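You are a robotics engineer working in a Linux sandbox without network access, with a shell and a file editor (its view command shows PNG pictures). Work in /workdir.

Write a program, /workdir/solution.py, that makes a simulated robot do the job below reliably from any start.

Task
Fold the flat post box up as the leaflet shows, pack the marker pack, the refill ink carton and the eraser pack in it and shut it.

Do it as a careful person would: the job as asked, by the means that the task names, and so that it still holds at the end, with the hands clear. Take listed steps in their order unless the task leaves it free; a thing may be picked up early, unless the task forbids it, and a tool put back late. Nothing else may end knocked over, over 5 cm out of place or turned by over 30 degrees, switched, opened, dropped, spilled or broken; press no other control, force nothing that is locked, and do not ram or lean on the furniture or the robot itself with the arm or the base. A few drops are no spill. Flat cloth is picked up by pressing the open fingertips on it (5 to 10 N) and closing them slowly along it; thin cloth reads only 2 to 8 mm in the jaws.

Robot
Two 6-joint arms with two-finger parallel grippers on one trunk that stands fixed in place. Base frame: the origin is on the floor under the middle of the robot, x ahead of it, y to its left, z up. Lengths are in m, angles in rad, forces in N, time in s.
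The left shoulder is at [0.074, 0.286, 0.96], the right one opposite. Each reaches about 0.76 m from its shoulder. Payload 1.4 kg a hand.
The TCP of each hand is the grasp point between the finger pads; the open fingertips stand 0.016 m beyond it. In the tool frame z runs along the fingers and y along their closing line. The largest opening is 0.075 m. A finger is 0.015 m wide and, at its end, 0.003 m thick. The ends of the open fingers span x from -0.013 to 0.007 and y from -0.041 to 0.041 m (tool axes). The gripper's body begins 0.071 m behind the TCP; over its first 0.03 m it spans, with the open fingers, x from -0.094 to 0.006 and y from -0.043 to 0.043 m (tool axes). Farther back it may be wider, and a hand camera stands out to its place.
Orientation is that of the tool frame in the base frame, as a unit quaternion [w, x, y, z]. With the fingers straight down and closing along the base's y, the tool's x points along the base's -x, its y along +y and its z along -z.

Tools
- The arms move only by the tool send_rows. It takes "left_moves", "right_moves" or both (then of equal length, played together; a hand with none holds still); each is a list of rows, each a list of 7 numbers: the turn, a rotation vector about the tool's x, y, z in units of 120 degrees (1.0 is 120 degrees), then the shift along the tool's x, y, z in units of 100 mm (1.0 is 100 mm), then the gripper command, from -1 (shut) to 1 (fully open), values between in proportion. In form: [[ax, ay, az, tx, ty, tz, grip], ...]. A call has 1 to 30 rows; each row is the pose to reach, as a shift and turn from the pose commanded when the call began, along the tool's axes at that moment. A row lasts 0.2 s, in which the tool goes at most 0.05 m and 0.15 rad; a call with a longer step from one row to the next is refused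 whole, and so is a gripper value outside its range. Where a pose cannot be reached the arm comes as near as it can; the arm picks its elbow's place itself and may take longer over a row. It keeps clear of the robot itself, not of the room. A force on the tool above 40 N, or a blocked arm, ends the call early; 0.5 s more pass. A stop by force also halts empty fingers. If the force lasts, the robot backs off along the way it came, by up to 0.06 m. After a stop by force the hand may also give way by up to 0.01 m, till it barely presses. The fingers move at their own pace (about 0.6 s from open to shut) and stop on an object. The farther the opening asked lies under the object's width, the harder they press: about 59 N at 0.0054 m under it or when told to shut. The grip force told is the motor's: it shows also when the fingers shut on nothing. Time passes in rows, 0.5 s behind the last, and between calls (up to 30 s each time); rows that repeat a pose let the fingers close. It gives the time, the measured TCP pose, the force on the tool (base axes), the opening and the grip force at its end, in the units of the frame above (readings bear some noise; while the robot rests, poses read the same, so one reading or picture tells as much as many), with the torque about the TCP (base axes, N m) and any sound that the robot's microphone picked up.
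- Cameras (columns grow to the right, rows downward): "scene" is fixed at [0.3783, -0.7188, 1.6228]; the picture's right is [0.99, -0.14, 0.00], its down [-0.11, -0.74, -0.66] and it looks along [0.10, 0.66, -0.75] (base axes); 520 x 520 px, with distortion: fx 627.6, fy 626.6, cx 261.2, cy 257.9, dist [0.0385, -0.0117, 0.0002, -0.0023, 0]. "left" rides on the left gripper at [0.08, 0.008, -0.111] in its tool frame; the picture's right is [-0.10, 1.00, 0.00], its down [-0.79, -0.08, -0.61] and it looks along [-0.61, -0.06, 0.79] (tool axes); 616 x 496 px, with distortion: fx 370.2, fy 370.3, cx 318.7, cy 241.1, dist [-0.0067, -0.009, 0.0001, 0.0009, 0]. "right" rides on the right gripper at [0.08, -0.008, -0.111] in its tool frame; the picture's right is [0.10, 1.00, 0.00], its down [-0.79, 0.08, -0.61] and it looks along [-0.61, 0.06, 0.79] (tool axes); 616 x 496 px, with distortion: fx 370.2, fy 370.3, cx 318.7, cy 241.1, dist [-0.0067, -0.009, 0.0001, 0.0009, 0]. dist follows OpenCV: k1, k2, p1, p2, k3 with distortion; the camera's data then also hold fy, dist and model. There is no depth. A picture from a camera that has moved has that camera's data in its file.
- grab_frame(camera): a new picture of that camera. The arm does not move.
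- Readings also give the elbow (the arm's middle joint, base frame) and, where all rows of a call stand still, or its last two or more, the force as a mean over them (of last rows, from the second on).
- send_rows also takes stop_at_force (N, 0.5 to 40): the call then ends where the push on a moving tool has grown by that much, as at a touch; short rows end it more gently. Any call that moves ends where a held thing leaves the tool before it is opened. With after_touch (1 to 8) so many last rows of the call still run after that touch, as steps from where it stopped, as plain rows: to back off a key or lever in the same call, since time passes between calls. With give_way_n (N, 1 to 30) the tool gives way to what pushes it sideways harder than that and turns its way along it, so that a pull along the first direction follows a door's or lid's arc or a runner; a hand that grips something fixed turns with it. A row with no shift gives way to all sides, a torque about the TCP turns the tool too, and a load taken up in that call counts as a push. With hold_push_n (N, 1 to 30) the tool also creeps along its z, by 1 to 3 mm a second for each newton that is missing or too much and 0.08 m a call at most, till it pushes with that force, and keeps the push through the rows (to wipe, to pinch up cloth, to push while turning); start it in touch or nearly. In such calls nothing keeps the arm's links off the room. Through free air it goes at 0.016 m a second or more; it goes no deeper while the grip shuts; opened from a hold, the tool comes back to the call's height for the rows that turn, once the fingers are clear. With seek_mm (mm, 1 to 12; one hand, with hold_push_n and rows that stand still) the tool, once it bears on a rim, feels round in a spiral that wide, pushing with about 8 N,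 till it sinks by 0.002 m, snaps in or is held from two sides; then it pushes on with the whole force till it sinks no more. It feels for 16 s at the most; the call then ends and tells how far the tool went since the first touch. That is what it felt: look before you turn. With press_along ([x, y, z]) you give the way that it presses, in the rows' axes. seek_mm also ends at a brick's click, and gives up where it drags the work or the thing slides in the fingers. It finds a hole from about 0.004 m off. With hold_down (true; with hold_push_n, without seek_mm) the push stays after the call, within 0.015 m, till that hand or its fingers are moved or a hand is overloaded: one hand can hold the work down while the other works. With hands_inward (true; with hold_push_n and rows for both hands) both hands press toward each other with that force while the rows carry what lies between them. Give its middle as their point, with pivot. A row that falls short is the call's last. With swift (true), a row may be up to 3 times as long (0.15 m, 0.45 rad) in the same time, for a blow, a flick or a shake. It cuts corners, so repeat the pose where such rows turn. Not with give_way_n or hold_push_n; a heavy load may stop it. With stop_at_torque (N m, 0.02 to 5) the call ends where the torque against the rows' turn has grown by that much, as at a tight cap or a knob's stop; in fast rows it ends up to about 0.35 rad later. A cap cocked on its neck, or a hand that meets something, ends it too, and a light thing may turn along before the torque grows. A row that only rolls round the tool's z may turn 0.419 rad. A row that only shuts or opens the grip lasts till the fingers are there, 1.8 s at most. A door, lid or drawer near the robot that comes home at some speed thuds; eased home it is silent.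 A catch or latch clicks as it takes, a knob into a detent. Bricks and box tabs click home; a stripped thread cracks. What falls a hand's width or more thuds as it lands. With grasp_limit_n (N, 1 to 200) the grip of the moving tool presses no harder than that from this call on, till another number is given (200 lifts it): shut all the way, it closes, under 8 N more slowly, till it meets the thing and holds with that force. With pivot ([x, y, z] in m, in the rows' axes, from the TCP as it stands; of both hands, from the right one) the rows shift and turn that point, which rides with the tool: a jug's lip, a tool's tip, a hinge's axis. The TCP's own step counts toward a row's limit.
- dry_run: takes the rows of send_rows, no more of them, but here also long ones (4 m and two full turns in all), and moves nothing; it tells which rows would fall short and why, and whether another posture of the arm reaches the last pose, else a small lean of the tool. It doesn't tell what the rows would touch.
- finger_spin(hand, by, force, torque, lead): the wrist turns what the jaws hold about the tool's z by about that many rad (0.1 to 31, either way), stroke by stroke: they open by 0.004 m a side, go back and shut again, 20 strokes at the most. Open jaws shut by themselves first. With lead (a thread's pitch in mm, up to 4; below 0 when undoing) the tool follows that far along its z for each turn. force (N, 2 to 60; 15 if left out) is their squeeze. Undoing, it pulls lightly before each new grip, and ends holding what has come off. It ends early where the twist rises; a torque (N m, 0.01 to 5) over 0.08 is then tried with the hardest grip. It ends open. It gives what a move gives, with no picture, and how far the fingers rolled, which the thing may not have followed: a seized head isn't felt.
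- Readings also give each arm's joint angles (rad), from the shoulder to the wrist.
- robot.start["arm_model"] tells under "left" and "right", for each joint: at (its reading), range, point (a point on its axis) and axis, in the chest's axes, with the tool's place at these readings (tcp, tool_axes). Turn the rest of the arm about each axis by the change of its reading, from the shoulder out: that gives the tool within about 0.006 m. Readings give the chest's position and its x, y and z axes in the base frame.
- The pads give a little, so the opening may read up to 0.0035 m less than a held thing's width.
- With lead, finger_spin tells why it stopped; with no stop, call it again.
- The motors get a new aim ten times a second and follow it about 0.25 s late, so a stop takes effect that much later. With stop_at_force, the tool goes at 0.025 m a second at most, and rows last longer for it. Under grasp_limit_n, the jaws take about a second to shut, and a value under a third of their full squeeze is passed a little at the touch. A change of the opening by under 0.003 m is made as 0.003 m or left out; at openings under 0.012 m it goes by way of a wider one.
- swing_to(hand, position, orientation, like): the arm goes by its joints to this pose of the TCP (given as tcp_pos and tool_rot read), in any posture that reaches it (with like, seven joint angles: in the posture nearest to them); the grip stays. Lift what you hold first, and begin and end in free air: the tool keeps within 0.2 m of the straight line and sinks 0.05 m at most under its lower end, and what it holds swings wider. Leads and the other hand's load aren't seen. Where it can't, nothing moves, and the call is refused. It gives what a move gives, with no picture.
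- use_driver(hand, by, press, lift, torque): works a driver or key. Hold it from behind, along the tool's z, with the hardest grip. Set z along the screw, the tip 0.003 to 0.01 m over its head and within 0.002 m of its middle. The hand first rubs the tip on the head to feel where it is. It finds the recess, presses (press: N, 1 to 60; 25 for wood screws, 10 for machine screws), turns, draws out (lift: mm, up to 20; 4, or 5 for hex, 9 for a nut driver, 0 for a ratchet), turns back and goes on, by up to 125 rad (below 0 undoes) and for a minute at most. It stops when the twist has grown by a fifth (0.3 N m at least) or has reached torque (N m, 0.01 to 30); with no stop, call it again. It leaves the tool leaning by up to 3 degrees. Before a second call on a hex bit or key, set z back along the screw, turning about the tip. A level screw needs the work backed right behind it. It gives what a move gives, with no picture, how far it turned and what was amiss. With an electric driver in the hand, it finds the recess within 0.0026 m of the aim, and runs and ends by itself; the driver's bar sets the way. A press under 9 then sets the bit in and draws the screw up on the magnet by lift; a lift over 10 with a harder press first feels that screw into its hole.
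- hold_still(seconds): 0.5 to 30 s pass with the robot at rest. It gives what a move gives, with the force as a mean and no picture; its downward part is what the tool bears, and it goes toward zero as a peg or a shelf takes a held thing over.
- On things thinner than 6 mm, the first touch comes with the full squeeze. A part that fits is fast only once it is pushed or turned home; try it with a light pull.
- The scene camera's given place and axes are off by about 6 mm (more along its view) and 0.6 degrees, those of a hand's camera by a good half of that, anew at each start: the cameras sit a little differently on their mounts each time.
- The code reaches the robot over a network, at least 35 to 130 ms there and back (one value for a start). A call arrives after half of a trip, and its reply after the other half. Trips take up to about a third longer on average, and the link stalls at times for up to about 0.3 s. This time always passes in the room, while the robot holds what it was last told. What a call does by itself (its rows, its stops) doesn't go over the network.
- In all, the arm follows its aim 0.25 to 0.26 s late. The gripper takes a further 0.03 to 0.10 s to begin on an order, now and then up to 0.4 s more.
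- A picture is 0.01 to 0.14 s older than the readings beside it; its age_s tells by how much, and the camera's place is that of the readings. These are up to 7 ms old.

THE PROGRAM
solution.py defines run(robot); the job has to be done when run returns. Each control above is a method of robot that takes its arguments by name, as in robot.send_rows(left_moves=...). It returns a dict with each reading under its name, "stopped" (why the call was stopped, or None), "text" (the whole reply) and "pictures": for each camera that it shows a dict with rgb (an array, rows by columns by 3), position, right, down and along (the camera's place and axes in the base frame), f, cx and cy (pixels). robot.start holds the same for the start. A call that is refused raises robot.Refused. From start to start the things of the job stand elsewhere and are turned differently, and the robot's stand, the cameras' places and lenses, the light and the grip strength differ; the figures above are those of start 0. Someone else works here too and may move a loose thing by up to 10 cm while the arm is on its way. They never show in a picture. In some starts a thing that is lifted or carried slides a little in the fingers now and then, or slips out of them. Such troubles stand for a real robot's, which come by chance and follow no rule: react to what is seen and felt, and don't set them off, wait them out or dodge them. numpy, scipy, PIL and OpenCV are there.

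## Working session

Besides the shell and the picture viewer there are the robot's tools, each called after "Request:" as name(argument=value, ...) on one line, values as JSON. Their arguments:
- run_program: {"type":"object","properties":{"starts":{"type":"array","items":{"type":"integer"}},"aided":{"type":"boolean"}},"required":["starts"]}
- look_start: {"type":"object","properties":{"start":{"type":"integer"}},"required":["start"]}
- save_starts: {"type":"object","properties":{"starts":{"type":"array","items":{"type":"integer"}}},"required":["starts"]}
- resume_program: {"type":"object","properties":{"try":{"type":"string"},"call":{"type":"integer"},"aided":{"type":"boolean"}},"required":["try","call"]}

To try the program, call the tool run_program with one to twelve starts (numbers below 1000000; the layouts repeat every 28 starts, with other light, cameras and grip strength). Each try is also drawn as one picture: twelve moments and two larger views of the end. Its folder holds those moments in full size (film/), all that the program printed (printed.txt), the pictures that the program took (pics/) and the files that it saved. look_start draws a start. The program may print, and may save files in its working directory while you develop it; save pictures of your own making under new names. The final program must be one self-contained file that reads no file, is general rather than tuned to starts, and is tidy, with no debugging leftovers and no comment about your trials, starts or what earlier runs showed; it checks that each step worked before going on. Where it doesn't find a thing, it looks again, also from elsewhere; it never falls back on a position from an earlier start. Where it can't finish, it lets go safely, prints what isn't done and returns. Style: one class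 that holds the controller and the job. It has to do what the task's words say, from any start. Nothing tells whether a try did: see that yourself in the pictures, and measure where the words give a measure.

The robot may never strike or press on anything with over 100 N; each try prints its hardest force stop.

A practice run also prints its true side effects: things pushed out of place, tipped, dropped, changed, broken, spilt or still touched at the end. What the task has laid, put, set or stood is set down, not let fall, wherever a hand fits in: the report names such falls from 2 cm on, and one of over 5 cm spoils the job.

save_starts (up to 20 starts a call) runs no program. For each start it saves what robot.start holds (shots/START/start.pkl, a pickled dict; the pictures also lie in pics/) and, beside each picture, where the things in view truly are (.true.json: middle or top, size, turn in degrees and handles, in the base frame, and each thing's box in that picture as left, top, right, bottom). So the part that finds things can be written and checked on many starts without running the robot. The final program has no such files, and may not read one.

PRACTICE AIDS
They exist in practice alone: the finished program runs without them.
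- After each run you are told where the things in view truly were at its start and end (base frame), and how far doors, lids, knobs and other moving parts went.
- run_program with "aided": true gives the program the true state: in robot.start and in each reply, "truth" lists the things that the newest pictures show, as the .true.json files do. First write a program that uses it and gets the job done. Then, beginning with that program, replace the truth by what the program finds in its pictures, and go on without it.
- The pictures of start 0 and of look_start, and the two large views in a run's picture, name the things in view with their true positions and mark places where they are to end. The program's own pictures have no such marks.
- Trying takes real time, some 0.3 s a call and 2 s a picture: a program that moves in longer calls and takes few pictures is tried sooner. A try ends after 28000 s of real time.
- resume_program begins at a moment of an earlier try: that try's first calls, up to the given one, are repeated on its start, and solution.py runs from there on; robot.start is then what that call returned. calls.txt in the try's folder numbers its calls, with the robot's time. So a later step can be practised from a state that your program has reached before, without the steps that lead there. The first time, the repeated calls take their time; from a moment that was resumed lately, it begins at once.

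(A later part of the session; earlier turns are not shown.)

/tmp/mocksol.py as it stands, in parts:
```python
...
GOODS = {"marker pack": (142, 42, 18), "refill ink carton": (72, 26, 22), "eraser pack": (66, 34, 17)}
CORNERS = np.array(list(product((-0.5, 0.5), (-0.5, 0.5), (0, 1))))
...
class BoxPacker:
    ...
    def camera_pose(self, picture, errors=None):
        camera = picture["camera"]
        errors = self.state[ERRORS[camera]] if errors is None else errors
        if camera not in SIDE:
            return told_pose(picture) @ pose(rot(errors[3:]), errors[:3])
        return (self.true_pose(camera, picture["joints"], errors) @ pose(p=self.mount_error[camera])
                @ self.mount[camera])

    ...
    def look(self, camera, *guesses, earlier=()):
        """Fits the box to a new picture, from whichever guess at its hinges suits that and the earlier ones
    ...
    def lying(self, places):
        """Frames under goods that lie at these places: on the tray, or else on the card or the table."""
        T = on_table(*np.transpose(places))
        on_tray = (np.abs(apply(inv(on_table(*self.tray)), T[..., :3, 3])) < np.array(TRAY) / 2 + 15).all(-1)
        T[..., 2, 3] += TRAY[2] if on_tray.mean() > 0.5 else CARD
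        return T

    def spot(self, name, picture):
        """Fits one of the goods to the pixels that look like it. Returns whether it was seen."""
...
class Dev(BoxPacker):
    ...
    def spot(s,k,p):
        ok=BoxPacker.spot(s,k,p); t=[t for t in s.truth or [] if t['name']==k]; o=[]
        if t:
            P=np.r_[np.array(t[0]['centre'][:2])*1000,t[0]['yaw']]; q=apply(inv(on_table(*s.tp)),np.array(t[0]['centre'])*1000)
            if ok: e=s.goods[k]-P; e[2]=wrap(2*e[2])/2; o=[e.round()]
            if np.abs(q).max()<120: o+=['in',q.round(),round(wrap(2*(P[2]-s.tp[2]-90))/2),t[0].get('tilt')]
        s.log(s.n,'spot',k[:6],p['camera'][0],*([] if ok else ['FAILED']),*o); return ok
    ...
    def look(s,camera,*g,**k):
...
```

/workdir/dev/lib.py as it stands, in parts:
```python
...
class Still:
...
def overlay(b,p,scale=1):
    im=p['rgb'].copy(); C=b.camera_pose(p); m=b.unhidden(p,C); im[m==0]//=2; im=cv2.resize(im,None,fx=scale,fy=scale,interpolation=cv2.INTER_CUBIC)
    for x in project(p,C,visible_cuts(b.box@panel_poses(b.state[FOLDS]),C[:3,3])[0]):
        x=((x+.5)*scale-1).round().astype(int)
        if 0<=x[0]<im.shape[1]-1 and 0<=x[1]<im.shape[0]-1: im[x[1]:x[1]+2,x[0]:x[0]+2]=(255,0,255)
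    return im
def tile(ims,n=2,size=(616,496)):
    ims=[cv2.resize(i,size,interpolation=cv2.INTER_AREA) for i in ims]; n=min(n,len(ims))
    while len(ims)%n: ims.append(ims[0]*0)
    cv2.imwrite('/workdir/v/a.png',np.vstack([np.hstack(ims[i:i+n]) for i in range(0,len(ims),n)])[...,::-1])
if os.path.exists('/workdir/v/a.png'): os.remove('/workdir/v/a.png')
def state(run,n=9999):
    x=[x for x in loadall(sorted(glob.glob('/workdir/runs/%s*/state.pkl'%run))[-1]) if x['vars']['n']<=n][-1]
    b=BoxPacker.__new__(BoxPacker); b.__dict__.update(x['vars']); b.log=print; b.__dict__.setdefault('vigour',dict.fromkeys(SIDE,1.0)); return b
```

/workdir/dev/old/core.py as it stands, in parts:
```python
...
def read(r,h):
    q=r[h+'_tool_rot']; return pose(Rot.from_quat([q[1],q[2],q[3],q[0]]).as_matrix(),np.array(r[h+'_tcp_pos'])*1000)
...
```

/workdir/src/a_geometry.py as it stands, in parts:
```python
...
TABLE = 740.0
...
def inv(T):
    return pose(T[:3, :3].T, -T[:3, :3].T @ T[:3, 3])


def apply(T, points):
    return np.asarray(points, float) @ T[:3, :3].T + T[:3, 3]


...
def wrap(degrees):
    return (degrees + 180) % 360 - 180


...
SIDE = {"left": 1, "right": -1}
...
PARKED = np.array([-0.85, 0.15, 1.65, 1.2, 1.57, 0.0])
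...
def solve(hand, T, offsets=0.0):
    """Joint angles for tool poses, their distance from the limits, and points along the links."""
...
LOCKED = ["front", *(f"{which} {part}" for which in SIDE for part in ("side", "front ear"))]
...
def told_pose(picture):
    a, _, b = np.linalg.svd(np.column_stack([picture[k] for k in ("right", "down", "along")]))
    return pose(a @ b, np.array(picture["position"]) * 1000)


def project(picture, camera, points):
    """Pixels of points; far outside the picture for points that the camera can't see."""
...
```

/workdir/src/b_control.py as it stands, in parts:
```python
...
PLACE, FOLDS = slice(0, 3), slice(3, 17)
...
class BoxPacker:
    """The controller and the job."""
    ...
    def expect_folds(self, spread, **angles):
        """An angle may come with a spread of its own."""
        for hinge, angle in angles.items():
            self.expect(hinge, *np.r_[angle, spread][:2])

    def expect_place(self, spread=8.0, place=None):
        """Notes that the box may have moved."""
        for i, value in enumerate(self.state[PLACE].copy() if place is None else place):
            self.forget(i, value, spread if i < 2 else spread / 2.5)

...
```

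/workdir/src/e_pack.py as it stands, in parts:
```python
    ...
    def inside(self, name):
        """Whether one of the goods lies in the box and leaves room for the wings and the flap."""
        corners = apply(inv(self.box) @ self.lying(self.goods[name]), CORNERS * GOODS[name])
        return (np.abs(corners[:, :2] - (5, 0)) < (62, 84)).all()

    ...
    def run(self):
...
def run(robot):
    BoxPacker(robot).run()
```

View /workdir/runs/110_start66/film.png

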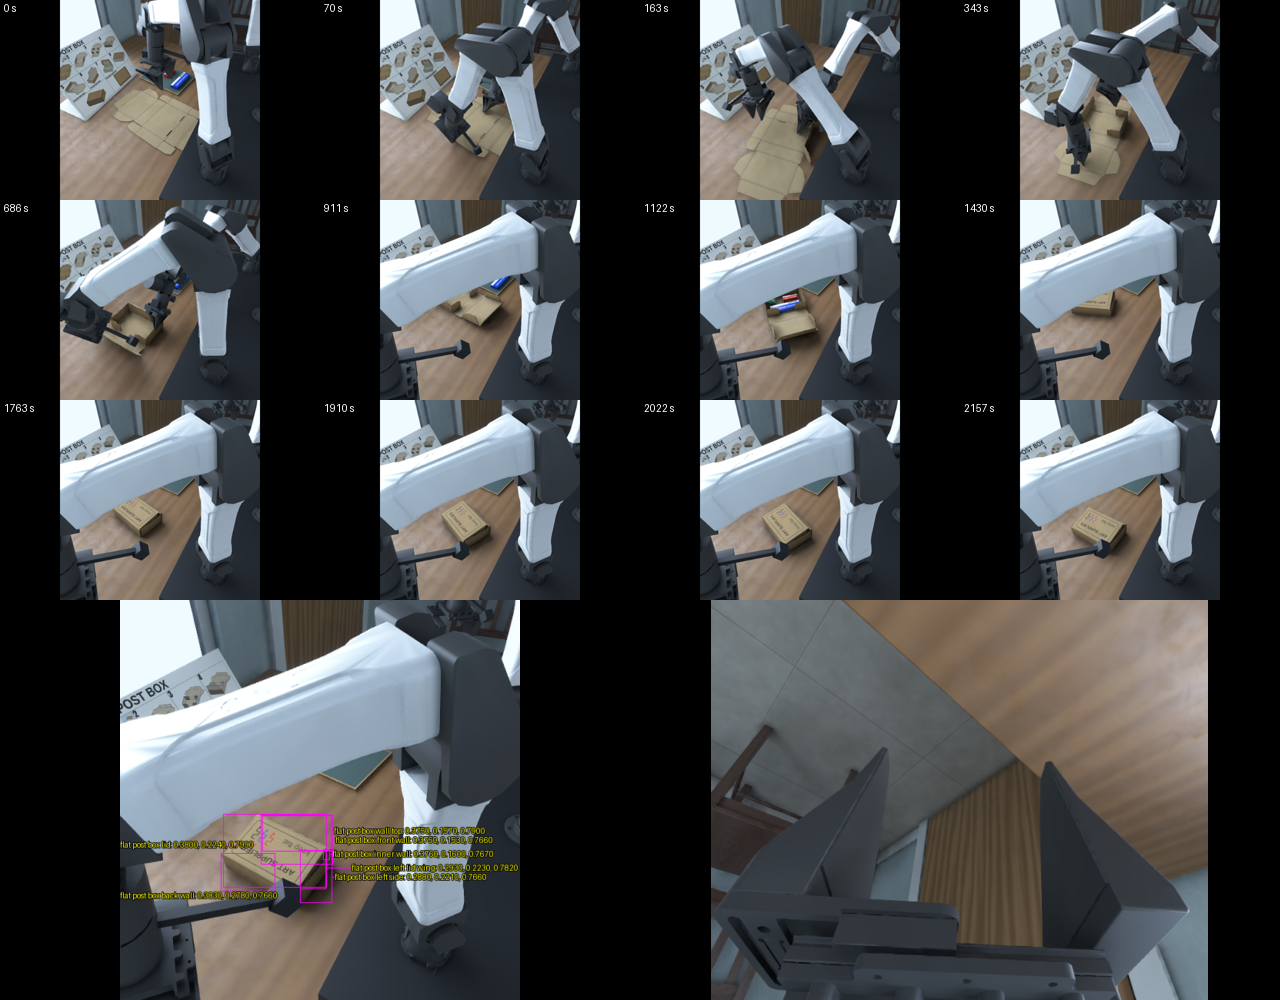

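View /workdir/runs/110_start69/film.png

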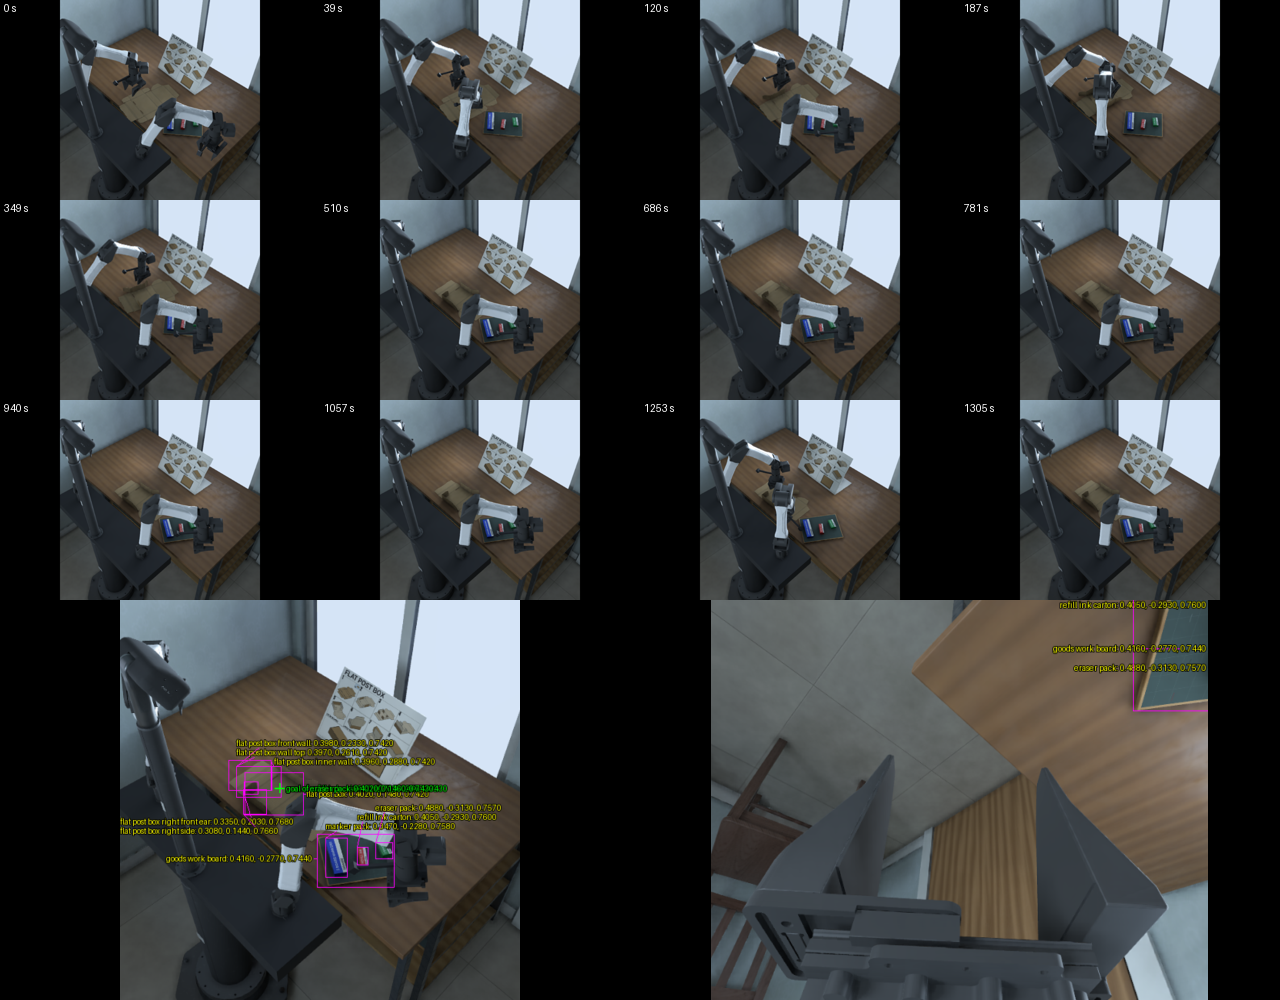

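View /workdir/runs/110_start79/film.png

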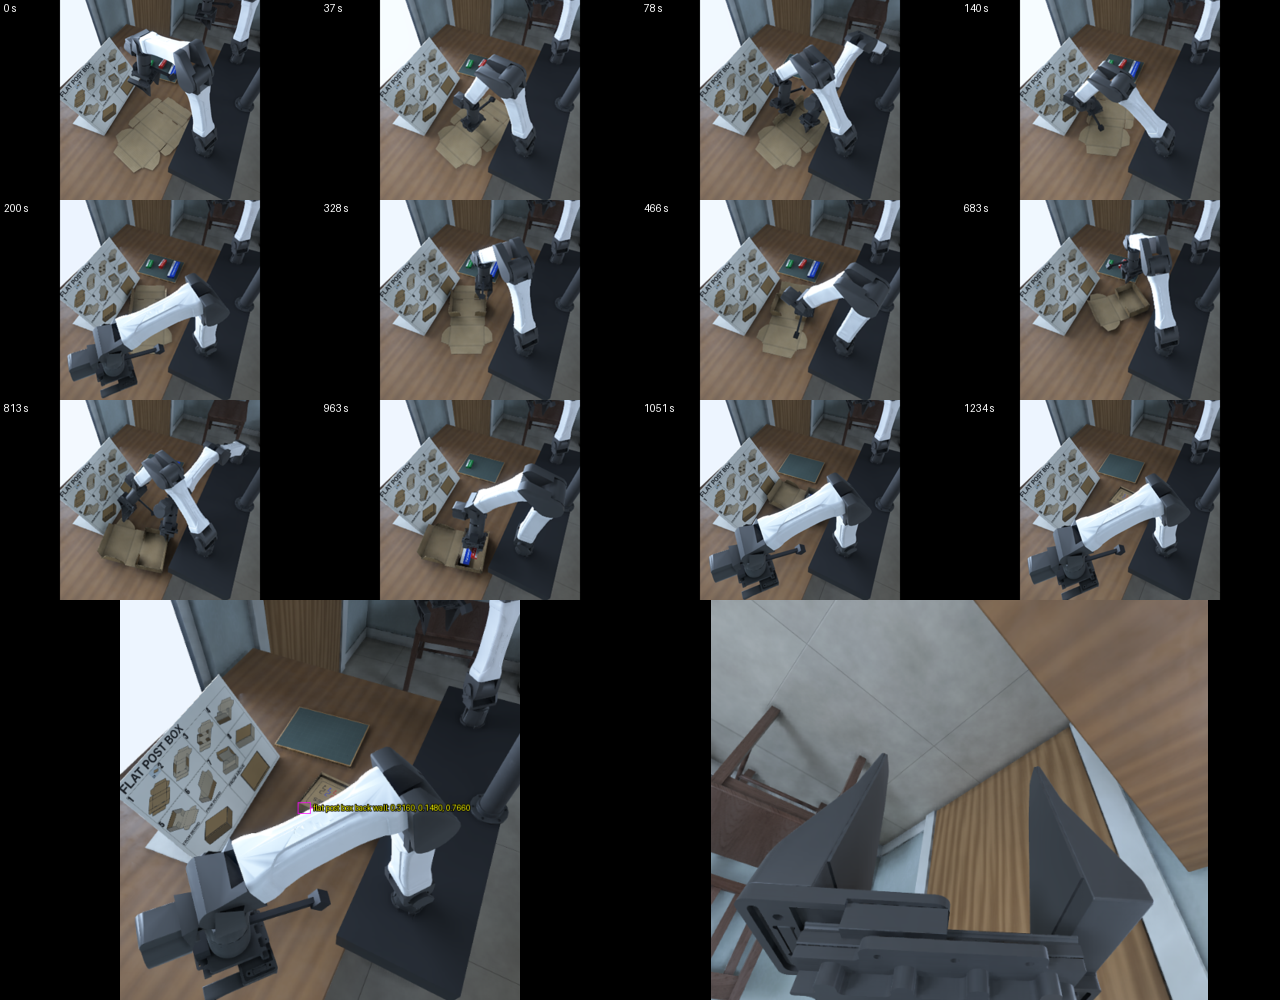

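```bash
cd /workdir; cat > dev/pics.py <<'E'
"""pics.py RUN_startN n n ... : tiles the program's pictures into v/a.png"""
import sys,glob,cv2,numpy as np
d='/workdir/runs/'+sys.argv[1]; F=sorted(glob.glob(d+'/pics/*.png')); ims=[]
sel=[]
for a in sys.argv[2:]:
    if a[0]=='-': sel.append(F[int(a)])
    elif ':' in a: lo,hi=map(int,a.split(':')); sel+=[f for f in F if lo<=int(f.split('/')[-1][:3].rstrip('_'))<=hi]
    else: sel+=[f for f in F if f.split('/')[-1].startswith('%03d_'%int(a))]
n=2 if len(sel)<=4 else 3 if len(sel)<=9 else 4; size={2:(616,496),3:(462,372),4:(370,298)}[n]
for f in sel:
    i=cv2.resize(cv2.imread(f),size,interpolation=cv2.INTER_AREA); cv2.putText(i,f.split('/')[-1][:-4],(4,18),0,.6,(0,255,255),2); ims.append(i)
n=min(n,len(ims))
while len(ims)%n: ims.append(ims[0]*0)
cv2.imwrite('/workdir/v/a.png',np.vstack([np.hstack(ims[i:i+n]) for i in range(0,len(ims),n)]))
E
python dev/pics.py 110_start66 529:600; cp v/a.png v/b.png; python dev/pics.py 110_start79 -4 -3 -2 -1; awk '{d=$2-p; p=$2; if ($1>=470 && $1<=560) printf "%s:%s%.0f ", $1, substr($4,1,1), d}' runs/110_start66/calls.txt
```

```text
470:s1 471:s1 472:s1 473:s3 474:s4 475:g0 476:s2 477:s3 478:s1 479:s3 480:s4 481:s1 482:s1 483:s1 484:s2 485:s1 486:s1 487:s1 488:s1 489:s2 490:s1 491:s1 492:s3 493:s2 494:s1 495:s1 496:s1 497:s3 498:s3 499:s2 500:s5 501:g0 502:s9 503:g0 504:s17 505:s6 506:g0 507:s1 508:s4 509:s5 510:g0 511:s2 512:s3 513:s1 514:s1 515:s1 516:s1 517:s1 518:s1 519:h7 520:s1 521:s1 522:s1 523:s3 524:s4 525:s3 526:s5 527:g0 528:s8 529:g0 530:s15 531:s5 532:g0 533:s13 534:s5 535:g0 536:s7 537:g0 538:s8 539:g0 540:s17 541:s5 542:g0 543:s14 544:s5 545:g0 546:s7 547:g0 548:s8 549:g0 550:s16 551:s4 552:g0 553:s13 554:s5 555:g0 556:s7 557:g0 558:s9 559:g0 560:s17 
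```

View /workdir/v/b.png

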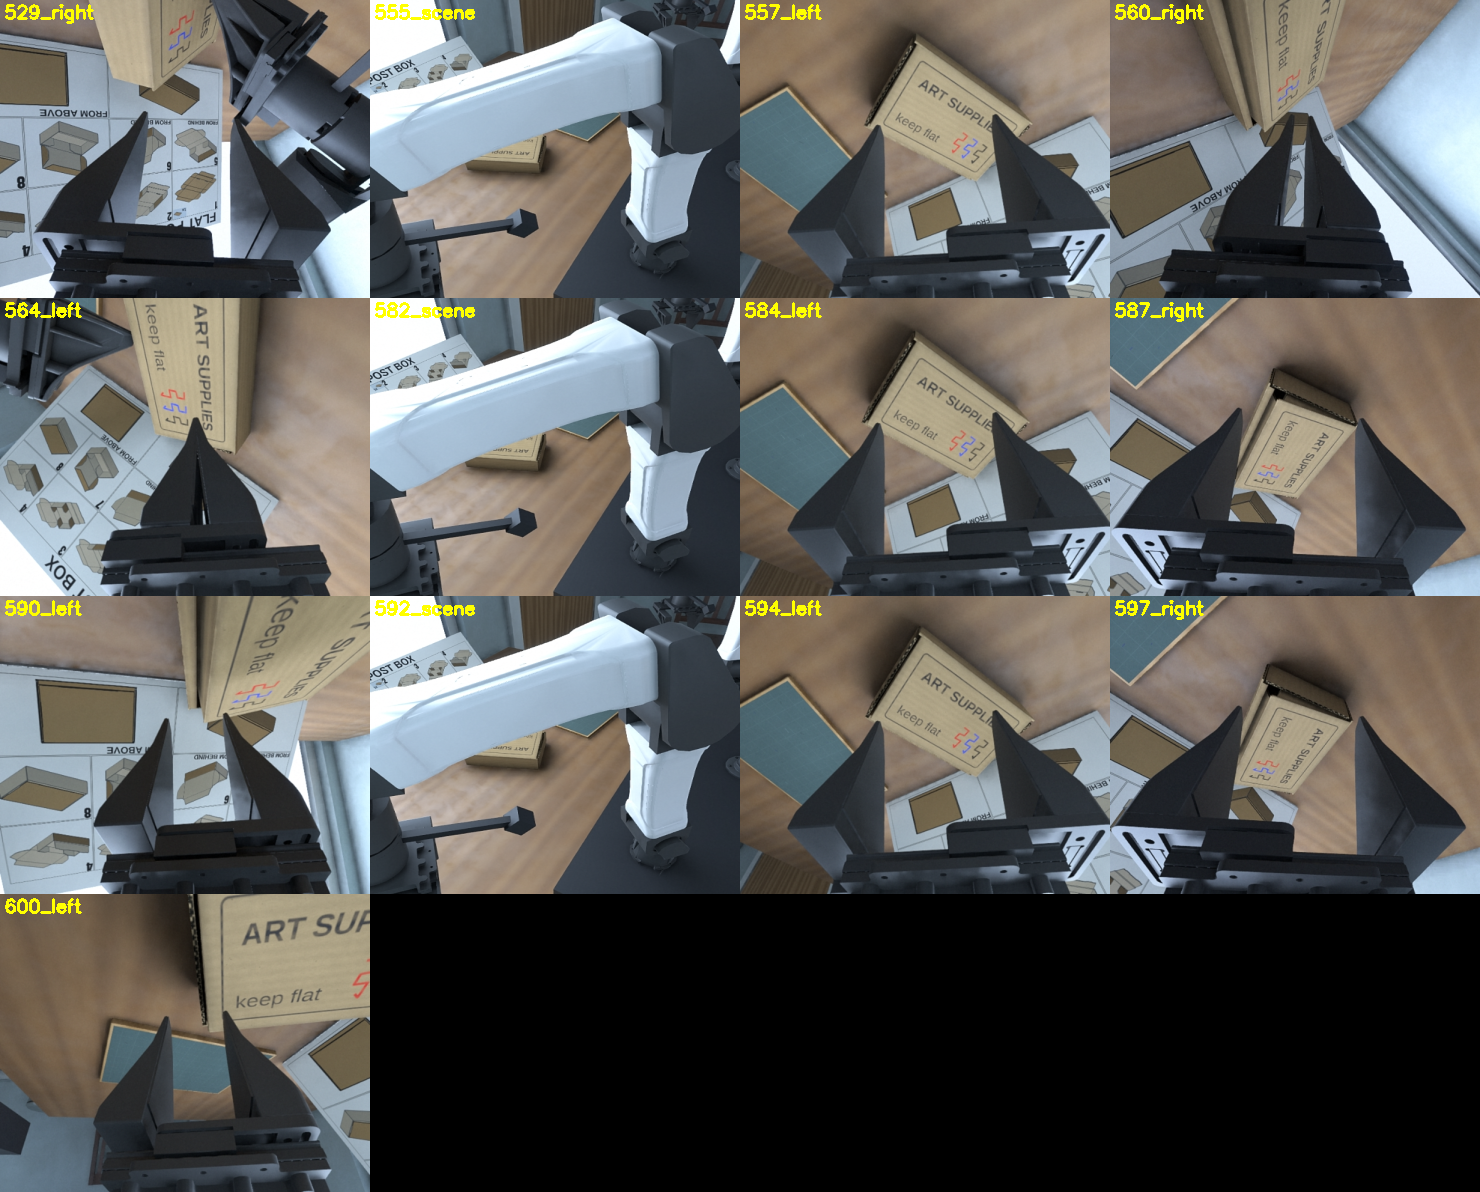

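View /workdir/v/a.png

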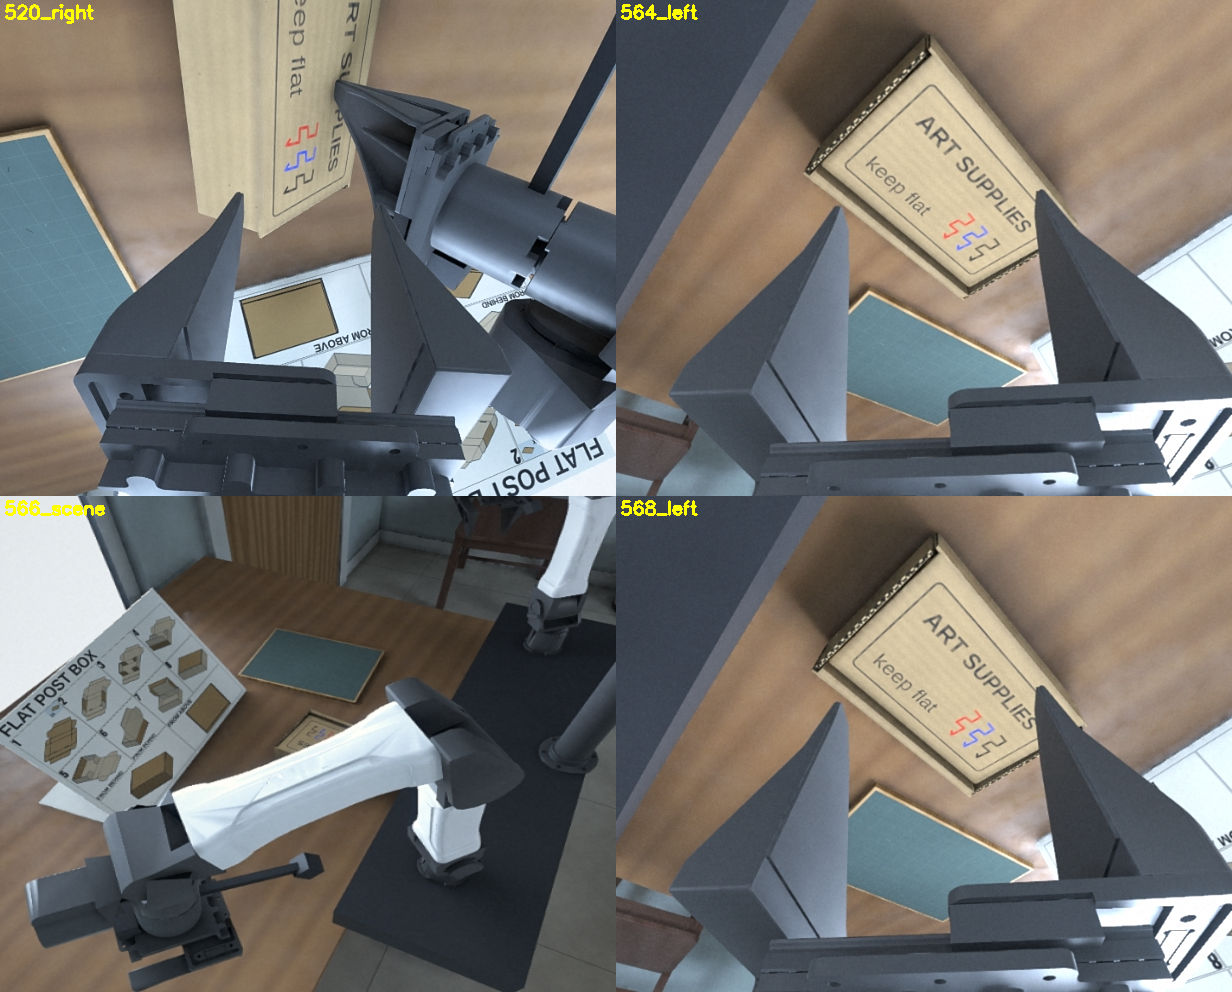

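```bash
cd /workdir; python dev/pics.py 110_start66 443 468 493 500 502 506 509 513 529
```

```text
(no output)
```

View /workdir/v/a.png

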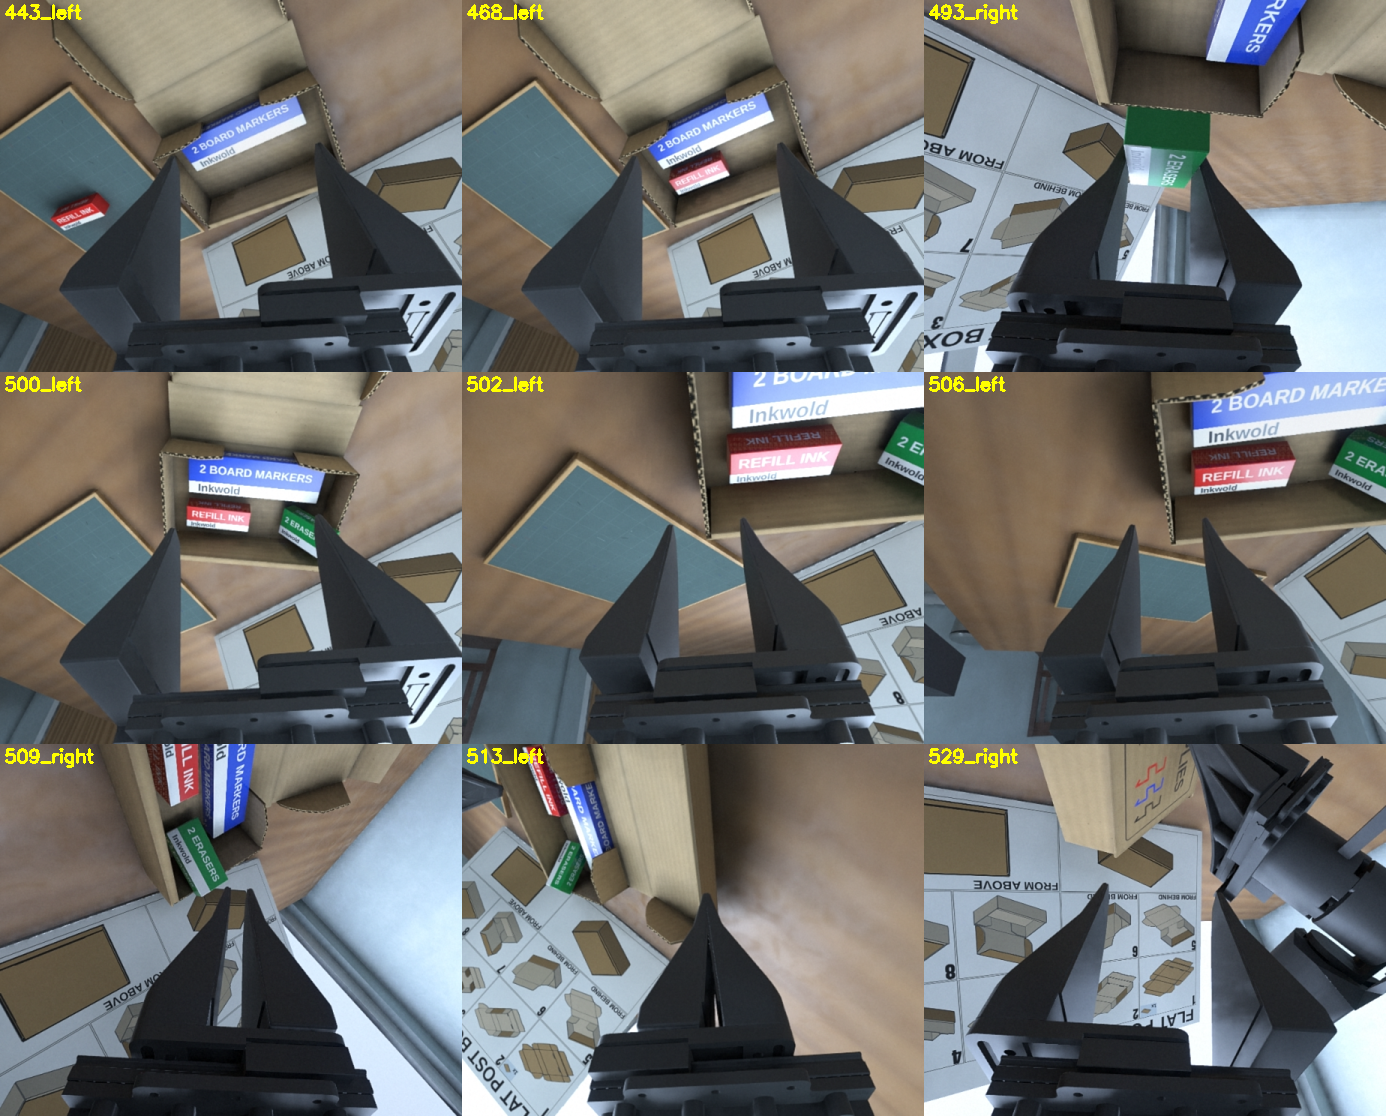

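```bash
cd /workdir; python dev/pics.py 110_start66 457 459 471 474 478 481 484 491 493; awk '{d=$2-p; p=$2; if ($1>=395 && $1<=452) printf "%s:%s%.0f ", $1, substr($4,1,1), d}' runs/110_start66/calls.txt
```

```text
395:g0 396:s4 397:g0 398:s1 399:s3 400:g0 401:s5 402:s1 403:s1 404:s6 405:s3 406:g0 407:s1 408:g0 409:s4 410:s4 411:s1 412:s7 413:s1 414:g0 415:s5 416:g0 417:s4 418:s4 419:g0 420:s6 421:s4 422:g0 423:s1 424:s6 425:s2 426:g0 427:s4 428:s6 429:g0 430:s1 431:s4 432:g0 433:s5 434:s1 435:s1 436:s6 437:s4 438:g0 439:s1 440:g0 441:s4 442:s5 443:s1 444:s5 445:g0 446:s5 447:g0 448:s7 449:g0 450:s1 451:s6 452:s2 
```

View /workdir/v/a.png

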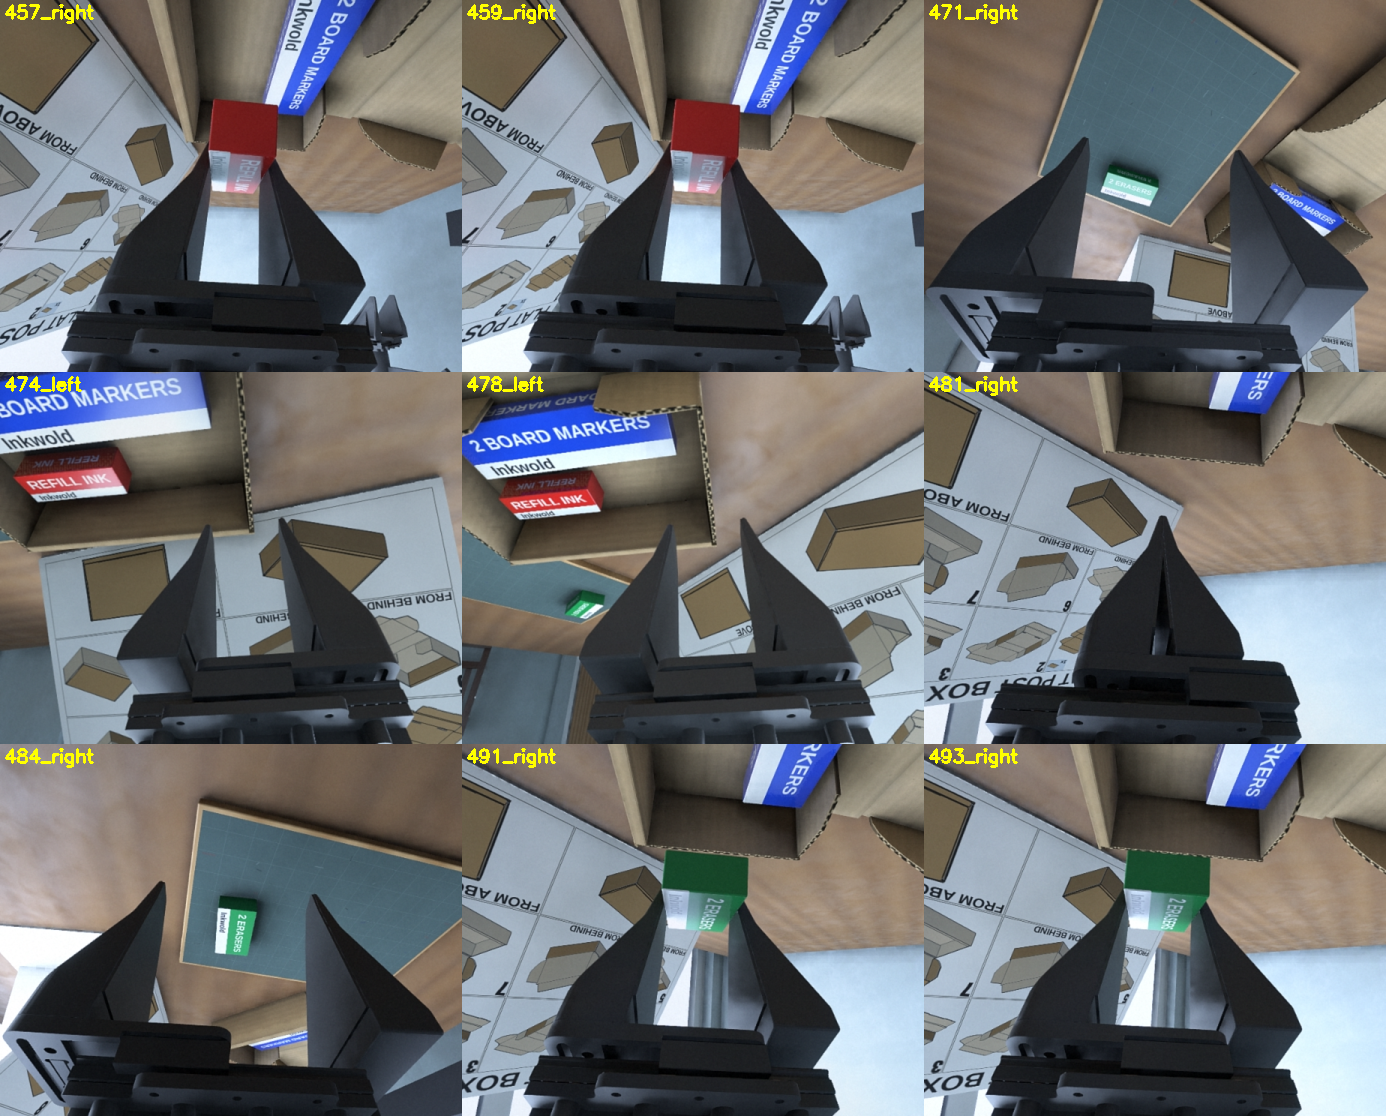

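```bash
cd /workdir; cat > dev/raw.py <<'E'
"""offline access to the pictures of a clean run"""
exec(open('/workdir/dev/lib.py').read())
def packer(run):
    n=int(run.split('start')[1]); b=BoxPacker(Still(n)); b.reading=dict(b.reading); b.log=print; b.run_=run; b.n=0
    for h in SIDE: b.reading[h+'_joint angles']=list(np.insert(PARKED,2,0))
    return b
def raw(b,n,opening=75,cam=None):
    f=[f for f in sorted(glob.glob('/workdir/runs/%s/pics/%03d_*.png'%(b.run_,n))) if not cam or cam in f][0]; c=f[:-4].split('_')[-1]
    p=dict(json.load(open(f[:-4]+'.json')),rgb=cv2.imread(f)[...,::-1].copy())
    if c in SIDE:
        for h in SIDE: b.reading[h+'_joint angles']=list(np.insert(PARKED,2,0))
        b.reading[c+'_gripper_width']=opening/1000; b.reading[c+'_joint angles']=list(np.insert(solve(c,told_pose(p)@inv(b.mount[c]))[0],2,0))
    class R:
        def grab_frame(s,camera): return {'pictures':{camera:p}}
    b.robot=R(); return c
E
cat > /tmp/r66.py <<'E'
exec(open('/workdir/dev/raw.py').read())
b=packer('110_start66')
b.tray=np.r_[450,-195,83.]
b.expect_folds(1,top=83,inner=97,**dict.fromkeys(LOCKED,90)); b.expect_folds(3,**{'left back ear':90,'right back ear':90,'left wing':92,'right wing':92,'flap':57}); b.expect_folds(8,back=10,lid=12)
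ims=[]
b.expect_place(25,(440,80,100))
for n,o in((468,75),(474,36),(478,36),(481,0),(491,34),(500,75),(502,36),(506,36),(509,8)):
    c=raw(b,n,o)
    if n in(478,506): b.expect_place(40)
    m=b.look(c); p=b.picture; print(n,round(m,2),b.state[PLACE],np.sqrt(np.diag(b.doubt))[:3])
    im=overlay(b,p)
    for k in GOODS:
        if b.spot(k,p):
            P=apply(inv(b.box),(*b.goods[k][:2],TABLE)); print('   ',k,P[:2],wrap(2*(b.goods[k][2]-b.state[2]-90))/2,b.inside(k))
            for x in project(p,b.camera_pose(p),apply(b.lying(b.goods[k]),CORNERS*GOODS[k])): cv2.circle(im,tuple(np.clip(x,-99,999).astype(int).tolist()),3,(255,255,0),-1)
    ims.append(im)
tile(ims,3,(462,372))
E
python /tmp/r66.py; cp v/a.png v/b.png; python dev/pics.py 110_start66 600 607 610 620 630 636 647 653 659 667 683 696 701 726 748 764
```

```text
468 0.0 [440.  80. 100.] [25. 25. 10.]
    marker pack [-51.9 -36.9] 65.83333333333331 False
    refill ink carton [-102.5  -71.8] 71.83333333333331 False
474 0.43 [418.7  70.5  84.2] [16.2 11.2  3.1]
    marker pack [-33.3 -84.2] 84.49396619631338 False
    refill ink carton [ -74.2 -144.1] 87.66063286298004 False
478 0.0 [418.7  70.5  84.2] [40. 40. 16.]
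    marker pack [ -1.  -14.8] 53.16063286298004 False
    refill ink carton [-61.2 -35.7] 52.16063286298004 False
    eraser pack [-283.2 -180. ] -84.67270047035328 False
481 0.46 [464.   85.8  89.5] [9.6 9.1 3. ]
491 0.57 [446.8  57.2 137.7] [9.  7.9 3.1]
    marker pack [ -24.  -354.2] 22.785876177764322 False
    eraser pack [ -17.6 -192.8] 86.7858761777643 False
500 0.69 [448.   55.7 138. ] [5.8 5.3 1.8]
    marker pack [29.4 -0.2] -0.37583017738219837 True
    refill ink carton [-21.5  36.7] -1.5424968440488556 True
    eraser pack [-21.5 -42.6] -21.542496844048856 True
502 0.65 [447.7  55.4 137.7] [5.6 5.2 0.9]
    marker pack [31.1 -2.2] -0.0517537294178112 True
    refill ink carton [-21.8  35.4] -2.7184203960844684 True
    eraser pack [ -3.1 -62.4] -88.71842039608447 True
506 0.66 [471.9  83.7 113.4] [5.6 5.3 0.9]
    marker pack [36.9 -2.3] -5.41607534368768 True
    refill ink carton [-20.   34.7] -0.7494086770209947 True
    eraser pack [-17.2 -60.8] -81.41607534368768 True
509 0.45 [472.   85.4 113.7] [5.5 5.  0.8]
    marker pack [33.7  2.1] -3.6861172577923753 True
    refill ink carton [-18.3  32.6] 0.8138827422076247 True
    eraser pack [ -5. -95.] 13.813882742207625 False
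```

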